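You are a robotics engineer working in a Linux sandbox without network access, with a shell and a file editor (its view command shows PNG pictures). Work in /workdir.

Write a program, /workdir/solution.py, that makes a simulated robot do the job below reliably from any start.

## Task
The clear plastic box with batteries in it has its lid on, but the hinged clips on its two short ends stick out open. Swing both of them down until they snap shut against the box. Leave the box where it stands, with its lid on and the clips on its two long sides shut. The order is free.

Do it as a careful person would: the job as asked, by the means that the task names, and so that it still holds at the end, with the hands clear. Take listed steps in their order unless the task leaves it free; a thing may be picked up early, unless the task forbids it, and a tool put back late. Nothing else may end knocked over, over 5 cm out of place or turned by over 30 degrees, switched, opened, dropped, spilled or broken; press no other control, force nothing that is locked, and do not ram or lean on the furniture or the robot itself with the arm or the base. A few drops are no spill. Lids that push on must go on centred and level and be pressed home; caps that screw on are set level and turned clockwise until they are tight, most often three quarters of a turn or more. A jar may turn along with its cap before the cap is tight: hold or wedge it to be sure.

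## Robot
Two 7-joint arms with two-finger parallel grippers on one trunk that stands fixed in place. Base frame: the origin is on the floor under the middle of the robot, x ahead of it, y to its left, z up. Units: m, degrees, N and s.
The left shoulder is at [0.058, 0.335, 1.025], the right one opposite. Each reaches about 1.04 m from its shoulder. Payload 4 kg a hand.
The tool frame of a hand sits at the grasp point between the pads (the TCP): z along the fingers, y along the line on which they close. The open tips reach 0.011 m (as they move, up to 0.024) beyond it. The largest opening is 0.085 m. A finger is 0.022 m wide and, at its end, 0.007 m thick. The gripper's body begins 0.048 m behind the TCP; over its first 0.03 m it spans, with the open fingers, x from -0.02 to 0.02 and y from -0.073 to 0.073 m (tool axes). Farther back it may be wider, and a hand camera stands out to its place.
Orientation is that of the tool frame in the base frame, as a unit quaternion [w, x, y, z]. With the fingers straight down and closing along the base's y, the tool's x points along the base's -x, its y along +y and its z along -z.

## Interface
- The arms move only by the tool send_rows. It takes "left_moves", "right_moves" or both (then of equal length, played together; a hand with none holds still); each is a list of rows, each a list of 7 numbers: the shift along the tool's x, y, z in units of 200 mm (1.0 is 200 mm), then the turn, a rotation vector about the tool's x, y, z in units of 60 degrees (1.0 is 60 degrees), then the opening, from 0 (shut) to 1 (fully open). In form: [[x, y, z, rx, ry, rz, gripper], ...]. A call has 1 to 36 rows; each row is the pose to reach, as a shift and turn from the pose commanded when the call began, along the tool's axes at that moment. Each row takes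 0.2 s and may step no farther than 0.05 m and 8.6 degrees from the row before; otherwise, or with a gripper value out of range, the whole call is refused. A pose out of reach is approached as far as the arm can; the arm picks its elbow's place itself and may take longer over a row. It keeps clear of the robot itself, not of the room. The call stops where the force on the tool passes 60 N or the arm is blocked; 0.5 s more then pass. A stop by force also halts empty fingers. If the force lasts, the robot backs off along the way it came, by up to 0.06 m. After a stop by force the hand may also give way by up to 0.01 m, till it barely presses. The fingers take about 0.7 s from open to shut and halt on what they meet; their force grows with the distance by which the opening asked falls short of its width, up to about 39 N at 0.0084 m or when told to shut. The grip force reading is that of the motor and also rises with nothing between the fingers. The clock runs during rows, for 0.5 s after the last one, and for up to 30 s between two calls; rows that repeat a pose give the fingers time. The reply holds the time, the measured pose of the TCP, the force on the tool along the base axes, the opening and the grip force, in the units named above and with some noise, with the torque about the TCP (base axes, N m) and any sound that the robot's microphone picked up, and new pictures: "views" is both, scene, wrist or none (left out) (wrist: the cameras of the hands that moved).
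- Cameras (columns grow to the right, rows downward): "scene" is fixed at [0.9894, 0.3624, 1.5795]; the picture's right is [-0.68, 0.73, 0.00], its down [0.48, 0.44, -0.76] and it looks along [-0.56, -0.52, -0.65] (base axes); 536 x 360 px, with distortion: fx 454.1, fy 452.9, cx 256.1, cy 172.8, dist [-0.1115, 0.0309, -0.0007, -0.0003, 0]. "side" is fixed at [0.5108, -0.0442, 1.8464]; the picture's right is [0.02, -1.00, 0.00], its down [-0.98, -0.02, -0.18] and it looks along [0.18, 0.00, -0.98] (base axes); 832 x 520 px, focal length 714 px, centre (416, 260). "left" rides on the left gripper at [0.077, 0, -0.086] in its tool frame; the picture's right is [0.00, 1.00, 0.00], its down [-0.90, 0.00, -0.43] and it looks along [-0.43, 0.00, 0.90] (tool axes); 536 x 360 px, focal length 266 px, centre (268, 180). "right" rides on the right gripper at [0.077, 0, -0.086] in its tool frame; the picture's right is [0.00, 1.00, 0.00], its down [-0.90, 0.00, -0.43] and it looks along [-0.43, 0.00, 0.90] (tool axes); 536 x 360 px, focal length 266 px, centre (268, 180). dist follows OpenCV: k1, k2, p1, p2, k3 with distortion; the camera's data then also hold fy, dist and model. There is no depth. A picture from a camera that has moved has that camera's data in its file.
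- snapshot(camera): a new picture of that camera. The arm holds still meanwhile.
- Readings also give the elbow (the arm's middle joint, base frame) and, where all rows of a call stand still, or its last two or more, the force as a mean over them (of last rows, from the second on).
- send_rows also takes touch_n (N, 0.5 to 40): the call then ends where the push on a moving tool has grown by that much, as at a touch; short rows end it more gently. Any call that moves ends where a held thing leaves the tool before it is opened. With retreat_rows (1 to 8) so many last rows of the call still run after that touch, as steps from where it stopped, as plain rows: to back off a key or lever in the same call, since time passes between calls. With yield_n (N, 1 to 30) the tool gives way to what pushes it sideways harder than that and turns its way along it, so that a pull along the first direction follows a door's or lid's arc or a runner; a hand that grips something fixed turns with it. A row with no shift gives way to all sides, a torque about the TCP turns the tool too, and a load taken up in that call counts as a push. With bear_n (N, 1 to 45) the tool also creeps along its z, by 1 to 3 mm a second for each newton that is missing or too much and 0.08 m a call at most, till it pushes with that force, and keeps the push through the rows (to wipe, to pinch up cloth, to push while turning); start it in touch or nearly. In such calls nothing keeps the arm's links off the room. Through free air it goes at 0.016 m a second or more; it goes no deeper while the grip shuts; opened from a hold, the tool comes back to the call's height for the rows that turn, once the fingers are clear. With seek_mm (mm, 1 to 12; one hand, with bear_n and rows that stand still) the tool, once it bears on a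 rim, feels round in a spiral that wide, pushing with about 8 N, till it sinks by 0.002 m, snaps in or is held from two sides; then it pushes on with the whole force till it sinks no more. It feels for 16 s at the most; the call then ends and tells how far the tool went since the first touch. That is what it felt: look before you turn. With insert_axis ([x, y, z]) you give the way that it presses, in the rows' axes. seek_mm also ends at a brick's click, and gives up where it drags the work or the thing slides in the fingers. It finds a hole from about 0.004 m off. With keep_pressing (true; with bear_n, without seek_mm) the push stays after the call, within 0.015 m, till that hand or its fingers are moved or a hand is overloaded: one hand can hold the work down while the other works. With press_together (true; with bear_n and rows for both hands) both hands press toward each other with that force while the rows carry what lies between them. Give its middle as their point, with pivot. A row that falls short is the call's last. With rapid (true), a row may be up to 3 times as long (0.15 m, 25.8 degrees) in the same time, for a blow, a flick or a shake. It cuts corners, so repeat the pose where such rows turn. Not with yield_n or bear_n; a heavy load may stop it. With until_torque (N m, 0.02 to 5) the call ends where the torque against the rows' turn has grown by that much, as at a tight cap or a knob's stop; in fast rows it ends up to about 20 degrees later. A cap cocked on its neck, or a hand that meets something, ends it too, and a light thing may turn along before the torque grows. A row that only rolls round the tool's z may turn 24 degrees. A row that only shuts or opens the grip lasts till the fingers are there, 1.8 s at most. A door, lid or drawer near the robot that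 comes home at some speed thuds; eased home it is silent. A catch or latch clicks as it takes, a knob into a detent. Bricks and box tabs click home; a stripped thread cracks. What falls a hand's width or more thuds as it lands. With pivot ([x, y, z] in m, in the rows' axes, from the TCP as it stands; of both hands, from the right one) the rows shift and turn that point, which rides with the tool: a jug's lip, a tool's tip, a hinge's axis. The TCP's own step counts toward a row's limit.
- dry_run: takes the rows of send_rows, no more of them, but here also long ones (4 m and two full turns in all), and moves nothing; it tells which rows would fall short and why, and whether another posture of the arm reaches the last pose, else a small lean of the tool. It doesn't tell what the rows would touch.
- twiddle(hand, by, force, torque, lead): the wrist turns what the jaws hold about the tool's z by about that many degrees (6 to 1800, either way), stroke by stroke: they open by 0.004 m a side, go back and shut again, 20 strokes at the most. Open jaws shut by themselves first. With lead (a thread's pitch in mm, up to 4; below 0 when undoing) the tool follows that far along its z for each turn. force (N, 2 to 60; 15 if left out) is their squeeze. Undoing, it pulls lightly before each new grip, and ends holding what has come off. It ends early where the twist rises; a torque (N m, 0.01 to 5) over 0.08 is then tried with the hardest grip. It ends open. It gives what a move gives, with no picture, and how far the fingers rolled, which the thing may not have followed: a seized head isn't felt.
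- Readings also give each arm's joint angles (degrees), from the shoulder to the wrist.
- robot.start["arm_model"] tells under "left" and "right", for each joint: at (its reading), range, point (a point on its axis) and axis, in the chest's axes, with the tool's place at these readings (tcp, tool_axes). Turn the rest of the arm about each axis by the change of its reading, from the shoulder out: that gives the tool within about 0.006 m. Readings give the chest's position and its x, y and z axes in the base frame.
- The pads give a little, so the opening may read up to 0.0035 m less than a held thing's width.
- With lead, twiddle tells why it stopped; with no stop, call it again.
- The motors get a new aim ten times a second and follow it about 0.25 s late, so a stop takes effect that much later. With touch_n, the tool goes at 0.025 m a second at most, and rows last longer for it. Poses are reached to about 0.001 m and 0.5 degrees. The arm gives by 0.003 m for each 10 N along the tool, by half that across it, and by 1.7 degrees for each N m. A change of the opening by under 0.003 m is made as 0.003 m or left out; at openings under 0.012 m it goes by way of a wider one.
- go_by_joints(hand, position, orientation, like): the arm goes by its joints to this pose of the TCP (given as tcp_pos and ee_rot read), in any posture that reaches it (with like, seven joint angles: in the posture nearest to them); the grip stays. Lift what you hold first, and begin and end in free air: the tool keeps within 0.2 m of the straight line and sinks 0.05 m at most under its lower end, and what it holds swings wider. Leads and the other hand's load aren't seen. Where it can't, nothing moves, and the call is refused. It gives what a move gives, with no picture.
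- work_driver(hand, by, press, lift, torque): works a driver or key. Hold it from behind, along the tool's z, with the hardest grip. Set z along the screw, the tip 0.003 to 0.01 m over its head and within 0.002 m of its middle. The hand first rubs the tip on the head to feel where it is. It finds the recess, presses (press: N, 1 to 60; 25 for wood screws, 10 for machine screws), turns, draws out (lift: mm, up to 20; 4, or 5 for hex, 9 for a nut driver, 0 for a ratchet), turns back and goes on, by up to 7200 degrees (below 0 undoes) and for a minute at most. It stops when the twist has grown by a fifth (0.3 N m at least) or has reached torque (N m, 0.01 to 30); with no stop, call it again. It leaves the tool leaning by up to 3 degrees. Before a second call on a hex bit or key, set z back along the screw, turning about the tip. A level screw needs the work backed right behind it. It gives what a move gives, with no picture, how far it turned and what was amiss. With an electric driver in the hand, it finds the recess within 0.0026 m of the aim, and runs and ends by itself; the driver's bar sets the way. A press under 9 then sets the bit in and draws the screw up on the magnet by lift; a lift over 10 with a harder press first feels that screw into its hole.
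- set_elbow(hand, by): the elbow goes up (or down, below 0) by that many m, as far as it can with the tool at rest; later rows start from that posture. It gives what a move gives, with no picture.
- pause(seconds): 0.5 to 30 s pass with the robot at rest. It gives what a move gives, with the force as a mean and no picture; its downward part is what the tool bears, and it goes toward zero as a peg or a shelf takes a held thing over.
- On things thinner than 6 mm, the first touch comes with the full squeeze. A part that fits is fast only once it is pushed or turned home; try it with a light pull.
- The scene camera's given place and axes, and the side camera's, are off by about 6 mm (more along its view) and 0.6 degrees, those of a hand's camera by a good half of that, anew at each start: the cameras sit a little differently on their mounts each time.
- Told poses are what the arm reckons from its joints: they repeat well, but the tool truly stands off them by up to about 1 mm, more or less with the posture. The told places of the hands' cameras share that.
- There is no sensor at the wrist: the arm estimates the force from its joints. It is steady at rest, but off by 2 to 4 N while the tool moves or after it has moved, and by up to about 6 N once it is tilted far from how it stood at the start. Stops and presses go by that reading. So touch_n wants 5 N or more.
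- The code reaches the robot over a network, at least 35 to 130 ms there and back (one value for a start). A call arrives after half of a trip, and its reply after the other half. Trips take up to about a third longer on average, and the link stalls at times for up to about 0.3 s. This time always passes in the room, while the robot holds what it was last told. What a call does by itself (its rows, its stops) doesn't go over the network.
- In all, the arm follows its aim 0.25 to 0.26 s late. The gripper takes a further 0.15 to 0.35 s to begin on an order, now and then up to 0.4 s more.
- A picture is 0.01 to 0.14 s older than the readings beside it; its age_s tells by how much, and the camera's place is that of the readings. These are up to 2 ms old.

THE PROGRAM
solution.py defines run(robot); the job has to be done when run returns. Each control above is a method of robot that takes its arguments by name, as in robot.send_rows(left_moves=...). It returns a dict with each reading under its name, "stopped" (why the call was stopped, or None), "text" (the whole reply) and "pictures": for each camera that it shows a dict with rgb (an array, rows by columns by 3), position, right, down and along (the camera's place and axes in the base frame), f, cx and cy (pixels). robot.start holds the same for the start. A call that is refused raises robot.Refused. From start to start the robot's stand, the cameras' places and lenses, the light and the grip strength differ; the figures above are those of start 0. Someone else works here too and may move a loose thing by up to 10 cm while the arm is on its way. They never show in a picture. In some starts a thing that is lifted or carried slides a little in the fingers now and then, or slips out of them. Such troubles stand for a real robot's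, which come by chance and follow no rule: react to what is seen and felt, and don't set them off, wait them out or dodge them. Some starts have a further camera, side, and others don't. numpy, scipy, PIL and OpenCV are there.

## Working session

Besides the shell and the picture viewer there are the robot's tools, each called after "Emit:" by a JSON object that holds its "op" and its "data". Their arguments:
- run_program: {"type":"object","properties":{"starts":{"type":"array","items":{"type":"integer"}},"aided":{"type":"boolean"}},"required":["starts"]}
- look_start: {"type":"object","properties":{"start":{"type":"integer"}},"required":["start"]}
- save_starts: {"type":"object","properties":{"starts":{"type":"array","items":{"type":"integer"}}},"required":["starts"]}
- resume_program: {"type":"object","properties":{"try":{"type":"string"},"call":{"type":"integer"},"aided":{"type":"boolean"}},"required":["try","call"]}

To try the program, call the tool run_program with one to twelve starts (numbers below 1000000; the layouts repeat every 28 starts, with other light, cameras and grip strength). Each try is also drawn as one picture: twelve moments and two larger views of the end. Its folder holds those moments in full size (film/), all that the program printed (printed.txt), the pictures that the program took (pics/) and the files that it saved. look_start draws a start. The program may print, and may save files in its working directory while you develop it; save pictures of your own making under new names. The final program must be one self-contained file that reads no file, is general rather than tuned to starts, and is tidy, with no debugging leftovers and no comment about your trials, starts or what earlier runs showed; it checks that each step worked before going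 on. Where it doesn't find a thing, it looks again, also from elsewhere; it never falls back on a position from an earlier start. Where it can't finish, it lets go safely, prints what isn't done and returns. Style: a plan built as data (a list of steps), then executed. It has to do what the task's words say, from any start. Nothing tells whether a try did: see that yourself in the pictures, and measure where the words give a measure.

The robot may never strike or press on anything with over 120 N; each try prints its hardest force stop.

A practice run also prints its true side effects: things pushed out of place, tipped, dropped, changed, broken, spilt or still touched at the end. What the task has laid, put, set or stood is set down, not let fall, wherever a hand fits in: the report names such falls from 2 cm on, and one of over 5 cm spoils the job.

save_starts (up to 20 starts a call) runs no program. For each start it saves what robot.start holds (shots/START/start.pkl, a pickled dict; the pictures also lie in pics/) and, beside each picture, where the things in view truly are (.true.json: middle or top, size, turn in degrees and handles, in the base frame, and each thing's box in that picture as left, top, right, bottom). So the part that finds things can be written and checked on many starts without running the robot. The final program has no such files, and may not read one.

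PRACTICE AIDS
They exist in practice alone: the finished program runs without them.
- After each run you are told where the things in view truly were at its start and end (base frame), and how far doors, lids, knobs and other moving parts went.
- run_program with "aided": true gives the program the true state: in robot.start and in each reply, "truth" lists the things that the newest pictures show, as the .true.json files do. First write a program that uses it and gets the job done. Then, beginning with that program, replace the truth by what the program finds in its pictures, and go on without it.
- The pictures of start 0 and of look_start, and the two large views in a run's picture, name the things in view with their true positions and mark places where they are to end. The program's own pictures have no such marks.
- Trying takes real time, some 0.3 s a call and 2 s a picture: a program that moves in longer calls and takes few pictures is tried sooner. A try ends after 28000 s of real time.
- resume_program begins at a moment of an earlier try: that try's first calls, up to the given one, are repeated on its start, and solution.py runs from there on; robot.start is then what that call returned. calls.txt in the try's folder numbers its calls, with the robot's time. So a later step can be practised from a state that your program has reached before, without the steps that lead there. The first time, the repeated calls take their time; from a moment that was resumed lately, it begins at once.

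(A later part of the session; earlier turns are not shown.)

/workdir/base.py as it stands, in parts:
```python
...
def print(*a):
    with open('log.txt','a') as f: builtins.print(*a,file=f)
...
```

```bash
cd /workdir && wc main.py && cat main.py
```

```text
  434  2157 19240 main.py
"""Snap shut the two end clips of the clear battery box.

The hand cameras find the box by the yellowish gasket in its lid. Both hands then come down on
the two clips at once and press them home against each other, so that the box stays where it is.

Box frame: origin in the middle of the lid at the height of the hinges, y along the long sides,
x across them and away from the robot, z up. Lengths are in m, angles in degrees, forces in N.
"""
import re
from collections import namedtuple

import cv2
import numpy as np
from scipy.ndimage import map_coordinates
from scipy.optimize import minimize
from scipy.spatial.transform import Rotation

SIDES = {"left": 1, "right": -1}

# The box.
GASKET_HALF = (0.0508, 0.0805)   # half width and half length of the gasket's middle line
GASKET_RADIUS = 0.017
CLIP_HALF_WIDTH = 0.026
CLIP_REACH = 0.107               # from the middle of the lid to the edge of an open clip
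CELL_DEPTH = 0.040               # the batteries lie so far under the lid

# Looking.
SEARCH_X, SEARCH_Y, SEARCH_GRID = (0.35, 1.15), (-0.6, 0.6), 0.003
SEARCH_HEIGHTS = np.arange(0.775, 1.1, 0.025)
SEARCH_YAWS = range(-90, 90, 5)
MIN_RIDGE = 0.005                # the gasket is by so much yellower than either side of it
MIN_RIDGE_SHARE = 0.8            # along so much of what is in sight of it
MIN_CELL_SHARE = 0.10            # of the box's floor that the batteries darken
OPEN_CLIP_GLOW = 0.06            # an open clip is lighter and yellower than the table by more

# Stances of the left hand; the right hand mirrors them. `out` is the distance from the middle.
# The fingers pitch forward for reach and lean toward the middle, so that their tips lead.
Stance = namedtuple("Stance", "ahead out up pitch lean")
SURVEY = Stance(0.0, 0.17, 0.0, 55, 10)
LOOK = Stance(-0.10, 0.12, 0.13, 42, 15)
POISED = Stance(-0.01, 0.108, 0.05, 40, 15)
SWUNG = POISED._replace(out=0.112, up=-0.003)
PRESSED = SWUNG._replace(out=0.095)
SPAN_ON_BOX = (0.198, 0.220)     # between the TCPs when the fingers rest on the shut clips

OPEN, SHUT = 1.0, 0.0
CAMERA_UP_JOINTS = [20, 10, 0, 95, 0, 20, 0]
ATTEMPTS = 5


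class Failed(Exception):
    """A step did not have the effect that it should have."""


def turn(axis, degrees):
    return Rotation.from_euler(axis, degrees, degrees=True).as_matrix()


class Frame(namedtuple("Frame", "x y z yaw")):
    """A level frame, placed and turned in the base frame."""

    @property
    def origin(self):
        return np.array(self[:3])

    def place(self, points):
        return np.asarray(points) @ turn("z", self.yaw).T + self.origin

    def yaw_to(self, other):
        """The smaller turn that lines this box up with the other; a half turn changes nothing."""
        return (other.yaw - self.yaw + 90) % 180 - 90

    def near(self, other, distance, angle):
        return (np.linalg.norm(self.origin - other.origin) < distance
                and abs(self.yaw_to(other)) < angle)

    def midway(self, other):
        return Frame(*(self.origin + other.origin) / 2, self.yaw + self.yaw_to(other) / 2)

    def poses(self, stance):
        """Position and axes of each tool in a stance, with its camera on top."""
        fingers_down = np.diag([1.0, -1.0, -1.0])
        return {hand: (self.place([stance.ahead, side * stance.out, stance.up]),
                       turn("z", self.yaw) @ turn("x", -side * stance.lean)
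                       @ turn("y", -stance.pitch) @ fingers_down)
                for hand, side in SIDES.items()}


VIEWPOINTS = [Frame(0.50, 0.0, 1.20, 0), Frame(0.58, 0.0, 1.24, 0), Frame(0.50, 0.10, 1.20, 20),
              Frame(0.50, -0.10, 1.20, -20), Frame(0.42, 0.0, 1.22, 0)]


# ---------------------------------------------------------------------------------- seeing

def gasket_line(offset=0.0):
    """Points round the gasket in the box frame, `offset` outside its middle line."""
    half, radius = np.array(GASKET_HALF), GASKET_RADIUS
    inner = half - radius
    angles = np.radians(np.arange(3, 360, 6))
    rays = np.c_[np.cos(angles), np.sin(angles)]
    parts = [np.sign(rays) * inner + rays * (radius + offset)]
    for sign in (1, -1):
        wide, long = sign * (half + offset)
        parts.append(np.linspace([wide, -inner[1]], [wide, inner[1]], 64))
        parts.append(np.linspace([-inner[0], long], [inner[0], long], 36))
    points = np.vstack(parts)
    return np.c_[points, np.zeros(len(points))]


def gasket_template(yaw):
    """The gasket as seen from above on the search grid."""
    middle = int(np.hypot(*GASKET_HALF) / SEARCH_GRID) + 1
    cells = np.rint(Frame(0, 0, 0, yaw).place(gasket_line()) / SEARCH_GRID).astype(int) + middle
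    template = np.zeros((2 * middle + 1,) * 2, np.float32)
    np.add.at(template, (cells[:, 0], cells[:, 1]), 1 / len(cells))
    return template


def patch(xs, ys, z=0.0, count=(16, 16)):
    """A level grid of points."""
    x, y = np.meshgrid(np.linspace(*xs, count[0]), np.linspace(*ys, count[1]), indexing="ij")
    return np.stack([x, y, np.full_like(x, z)], axis=-1)


GASKET_BANDS = np.array([gasket_line(offset) for offset in (-0.008, -0.002, 0, 0.002, 0.008)])
TEMPLATES = {yaw: gasket_template(yaw) for yaw in SEARCH_YAWS}


class View:
    """A hand camera's picture, as maps of lightness and yellowness that ignore the exposure."""

    def __init__(self, picture):
        self.picture = picture
        logs = np.log(cv2.GaussianBlur(picture["rgb"].astype(np.float32), (0, 0), 1.0) + 4)
        self.light = logs.mean(axis=2)
        self.yellow = logs[..., :2].mean(axis=2) - logs[..., 2]
        black = (self.light < np.percentile(self.light, 70) - 0.75).astype(np.uint8)
        hidden = cv2.dilate(black, np.ones((5, 5), np.uint8)) > 0
        self.light[hidden] = self.yellow[hidden] = np.nan

    def read(self, image, points):
        """A map's values at points of the room; NaN off the picture and behind the fingers."""
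        camera = self.picture
        axes = np.array([camera["right"], camera["down"], camera["along"]])
        right, down, along = np.moveaxis((points - camera["position"]) @ axes.T, -1, 0)
        scale = camera["f"] / np.maximum(along, 1e-6)
        pixels = [camera["cy"] - 0.5 + scale * down, camera["cx"] - 0.5 + scale * right]
        return map_coordinates(image, pixels, order=1, cval=np.nan)

    def across_gasket(self, box):
        """The yellowness inside, on and outside each point of the gasket."""
        bands = self.read(self.yellow, box.place(GASKET_BANDS))
        return bands[0], bands[1:4].mean(axis=0), bands[4]

    def contrast(self, box):
        inside, on, outside = self.across_gasket(box)
        return np.nan_to_num(np.tanh((on - (inside + outside) / 2) / 0.08)).mean()

    def shows_gasket(self, box, in_sight):
        """Whether at least that share of the gasket's place is in sight, and the gasket is there."""
        inside, on, outside = self.across_gasket(box)
        ridge = on - np.maximum(inside, outside)
        seen = np.isfinite(ridge)
        return seen.mean() > in_sight and np.mean(ridge[seen] > MIN_RIDGE) > MIN_RIDGE_SHARE

    def fit(self, guess):
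        """The box frame near the guess that matches the gasket best."""
        units = np.array([0.001, 0.001, 0.002, 0.6])
        best = minimize(lambda shift: -self.contrast(Frame(*(guess + shift * units))),
                        np.zeros(4), method="Nelder-Mead",
                        options={"initial_simplex": np.vstack([np.zeros(4), 3 * np.eye(4)]),
                                 "xatol": 0.05, "fatol": 1e-4})
        box = Frame(*(guess + best.x * units))
        return box._replace(yaw=(box.yaw + 90) % 180 - 90)

    def still_shows(self, box):
        now = self.fit(box)
        return now.near(box, 0.006, 3) and self.shows_gasket(now, in_sight=0.4)

    def guesses(self, heights, count=6):
        """The places in the picture that look most like the gasket."""
        shape = [round((high - low) / SEARCH_GRID) + 1 for low, high in (SEARCH_X, SEARCH_Y)]
        peaks = []
        for height in heights:
            grid = patch(SEARCH_X, SEARCH_Y, height, shape)
            plan = self.read(self.yellow, grid)
            ridge = cv2.GaussianBlur(plan, (3, 3), 0.8) - cv2.blur(np.nan_to_num(plan), (7, 7))
            seen = cv2.erode(np.isfinite(plan).astype(np.uint8), np.ones((7, 7), np.uint8))
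            ridge = np.clip(np.nan_to_num(ridge), -0.02, 0.02) * seen
            for yaw, template in TEMPLATES.items():
                _, match, _, (column, row) = cv2.minMaxLoc(cv2.filter2D(ridge, -1, template))
                peaks.append((match, Frame(*grid[row, column], yaw)))
        chosen = []
        for _, guess in sorted(peaks, reverse=True):
            if len(chosen) < count and not any(guess.near(other, 0.04, 12) for other in chosen):
                chosen.append(guess)
        return chosen

    def cell_share(self, box):
        """The share of the box's floor that is clearly darker than the table round it."""
        floor = patch((-0.04, 0.04), (-0.065, 0.065), -CELL_DEPTH)
        table = self.read(self.light, box.place(gasket_line(0.03)))
        if np.isnan(table).all():
            return 0.0
        return np.mean(self.read(self.light, box.place(floor)) < np.nanmedian(table) - 0.15)

    def find_box(self, heights):
        """The frame of the box with the batteries in it, or None."""
        boxes = [box for box in map(self.fit, self.guesses(heights))
                 if self.shows_gasket(box, in_sight=0.6) and self.cell_share(box) > MIN_CELL_SHARE]
        return max(boxes, key=self.contrast, default=None)

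    def clip_glow(self, box, side):
        """How far the place of an open clip stands out from the table beyond and beside it."""
        glow = self.light + 4 * self.yellow

        def level(xs, ys):
            points = patch(xs, side * (CLIP_REACH + np.array(ys)))
            return np.ma.median(np.ma.masked_invalid(self.read(glow, box.place(points))))

        across, along = (-0.02, 0.02), (-0.009, -0.003)
        beside = CLIP_HALF_WIDTH + np.array([0.006, 0.014])
        around = [level(across, (0.004, 0.010)), level(beside, along), level(-beside, along)]
        return level(across, along) - np.ma.median(np.ma.stack(around))


# ---------------------------------------------------------------------------------- moving

class Hands:
    """Moves both hands together to poses in the base frame, and listens for clicks."""

    def __init__(self, robot):
        self.robot = robot
        self.reply = robot.start
        self.clicks = 0
        self.aims = self.measured()

    def measured(self):
        return {hand: (np.array(self.reply[f"{hand}_tcp_pos"]),
                       Rotation.from_quat(np.roll(self.reply[f"{hand}_ee_rot"], -1)).as_matrix())
                for hand in SIDES}

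    def span(self):
        return np.linalg.norm(np.subtract(self.reply["left_tcp_pos"], self.reply["right_tcp_pos"]))

    def miss(self, goals):
        """How far the worse of the two hands is from its goal."""
        now = self.measured()
        return max(np.linalg.norm(now[hand][0] - goals[hand][0]) for hand in SIDES)

    def views(self):
        return {hand: View(self.reply["pictures"][hand]) for hand in SIDES}

    def go_by_joints(self, goals):
        """Bring each arm to its goal with the wrist unwound. Returns whether both went."""
        for hand, (position, axes) in goals.items():
            try:
                self.reply = self.robot.go_by_joints(
                    hand=hand, position=position.tolist(), like=CAMERA_UP_JOINTS,
                    orientation=np.roll(Rotation.from_matrix(axes).as_quat(), 1).tolist())
            except self.robot.Refused:
                return False
            self.aims = self.measured()
        return True

    def move(self, goals, grip, step=0.035, views="none", touch_n=None):
        """Go straight to the goals.

        Rows count from the commanded poses, which `aims` follows. They are the measured poses,
        unless a guarded move has run to its end: then a hand may be held short of its goal.
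        """
        ways = {}
        for hand, (position, axes) in goals.items():
            aim_position, aim_axes = self.aims[hand]
            ways[hand] = (aim_axes.T @ (position - aim_position),
                          Rotation.from_matrix(aim_axes.T @ axes).as_rotvec(degrees=True))
        needed = max(max(np.linalg.norm(shift) / step, np.linalg.norm(spin) / 7)
                     for shift, spin in ways.values())
        count = int(np.clip(np.ceil(needed), 1, 34))
        shares = np.minimum(np.arange(1, count + 3) / count, 1)
        rows = {f"{hand}_moves": [[*(share * shift / 0.2).tolist(), *(share * spin / 60).tolist(),
                                   grip] for share in shares]
                for hand, (shift, spin) in ways.items()}
        guard = {"touch_n": touch_n} if touch_n else {}
        self.reply = self.robot.send_rows(**rows, **guard, views=views)
        self.clicks += "".join(re.findall(r"heard:.*", self.reply["text"])).count("click")
        cut_short = self.reply["stopped"] or "out of reach" in self.reply["text"]
        self.aims = goals if touch_n and not cut_short else self.measured()

    def shift(self, shifts, grip, step):
        self.move({hand: (position + shifts[hand], axes)
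                   for hand, (position, axes) in self.aims.items()}, grip, step)


# ---------------------------------------------------------------------------------- the job

class Job:
    """The steps of the job. Each raises Failed where it does not have its effect."""

    def __init__(self, robot):
        self.hands = Hands(robot)
        self.box = None          # the frame of the box, as last seen
        self.sightings = {}      # the same from each camera alone
        self.lowered = False     # the fingers are down at the box
        self.pressing = False    # the box may be pinched between the hands

    def look(self, goals, heights):
        """Look for the box from these poses. Returns the views, or None if it isn't seen."""
        self.hands.move(goals, OPEN, views="wrist")
        views = self.hands.views()
        found = {hand: view.find_box(heights) for hand, view in views.items()}
        found = {hand: box for hand, box in found.items() if box is not None}
        boxes = list(found.values())
        if not boxes or not boxes[0].near(boxes[-1], 0.03, 5):
            return None
        self.box, self.sightings = boxes[0].midway(boxes[-1]), found
        return views

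    def look_closely(self):
        """Look from over the box's ends, following the box if it has been moved."""
        for _ in range(3):
            expected = self.box
            views = self.look(expected.poses(LOOK), [expected.z])
            if views is None:
                raise Failed("the box is no longer in sight")
            if self.box.near(expected, 0.02, 6):
                return views
        raise Failed("the box does not stay in one place")

    def at_clips(self, stance):
        """The poses of a stance at the clips; the farther off they are, the flatter the hands."""
        farthest = max(position[0] for position, _ in self.box.poses(stance).values())
        flatter = np.interp(farthest, (0.80, 0.92), (0, 12))
        return self.box.poses(stance._replace(pitch=stance.pitch + flatter))

    def turn_cameras_up(self):
        for viewpoint in VIEWPOINTS:
            goals = viewpoint.poses(SURVEY)
            if self.hands.go_by_joints(goals) and self.hands.miss(goals) < 0.02:
                return
        raise Failed("the arms found no way there")

    def find_box(self):
        if not any(self.look(viewpoint.poses(SURVEY), SEARCH_HEIGHTS) for viewpoint in VIEWPOINTS):
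            raise Failed("no clear box with batteries is in sight")

    def poise(self):
        goals = self.at_clips(POISED)
        self.hands.move(goals, SHUT, views="wrist")
        if self.hands.miss(goals) > 0.005:
            raise Failed("the hands do not reach the clips")
        views = self.hands.views()
        if not any(views[hand].still_shows(box) for hand, box in self.sightings.items()):
            raise Failed("the box has been moved")

    def swing_down(self):
        goals = self.at_clips(SWUNG)
        self.lowered = True
        self.hands.move(goals, SHUT, step=0.004, touch_n=10)
        if self.hands.miss(goals) > 0.008:
            raise Failed("a hand was stopped on its way down")

    def press_home(self):
        self.pressing = True
        for force in (6, 10):
            self.hands.move(self.at_clips(PRESSED), SHUT, step=0.001, touch_n=force)
            if self.hands.clicks >= len(SIDES):
                return
        if not SPAN_ON_BOX[0] < self.hands.span() < SPAN_ON_BOX[1]:
            raise Failed("the fingers did not come to rest on the box's ends")

    def let_go(self):
        """Part the hands, and raise them only once the box is free."""
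        if self.pressing:
            span = self.hands.span()
            outward = turn("z", self.box.yaw) @ [0, 0.015, 0]
            for _ in range(3):
                self.hands.shift({"left": outward, "right": -outward}, SHUT, step=0.008)
                if self.hands.span() > span + 0.015:
                    break
            else:
                raise Failed("the hands did not part")
            self.pressing = False
        if self.lowered:
            self.hands.shift(dict.fromkeys(SIDES, np.array([0, 0, 0.06])), SHUT, step=0.02)
            self.lowered = False

    def check_clips(self):
        views = self.look_closely()
        for hand, box in self.sightings.items():
            if views[hand].clip_glow(box, SIDES[hand]) > OPEN_CLIP_GLOW:
                raise Failed(f"the {hand} clip still sticks out")
        if self.hands.clicks < len(SIDES):
            raise Failed("not both clips were heard to snap")

    def withdraw(self):
        self.let_go()
        self.hands.move(VIEWPOINTS[0].poses(SURVEY), OPEN)


def execute(plan, refused):
    """Run the steps in their order. Returns what went wrong, or None."""
    for name, step in plan:
        try:
            step()
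        except (Failed, refused) as error:
            return f"could not {name}: {error}"
    return None


def run(robot):
    job = Job(robot)
    prepare = [("turn the cameras up", job.turn_cameras_up)]
    shut_clips = [
        ("find the box", job.find_box),
        ("measure the box", job.look_closely),
        ("poise the fingers over the clips", job.poise),
        ("swing the clips down", job.swing_down),
        ("press the clips home", job.press_home),
        ("let go", job.let_go),
        ("confirm that the clips are shut", job.check_clips),
    ]
    finish = [("withdraw the hands", job.withdraw)]

    problem = execute(prepare, robot.Refused)
    if problem is None:
        for _ in range(ATTEMPTS):
            problem = execute(shut_clips, robot.Refused)
            stuck = execute(finish, robot.Refused)
            if problem is None or stuck:
                problem = problem or stuck
                break
            print(f"This attempt {problem}.")
    print(f"Not done, {problem}." if problem else "Both end clips are shut.")
```

```bash
cd /workdir && cp main.py solution.py && python3 -c "import solution; print('ok')" && awk 'length>100{print FILENAME": "FNR": "length}' solution.py; grep -n "truth\|open(\|harness" solution.py
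```

```text
ok
solution.py: 160: 101
```

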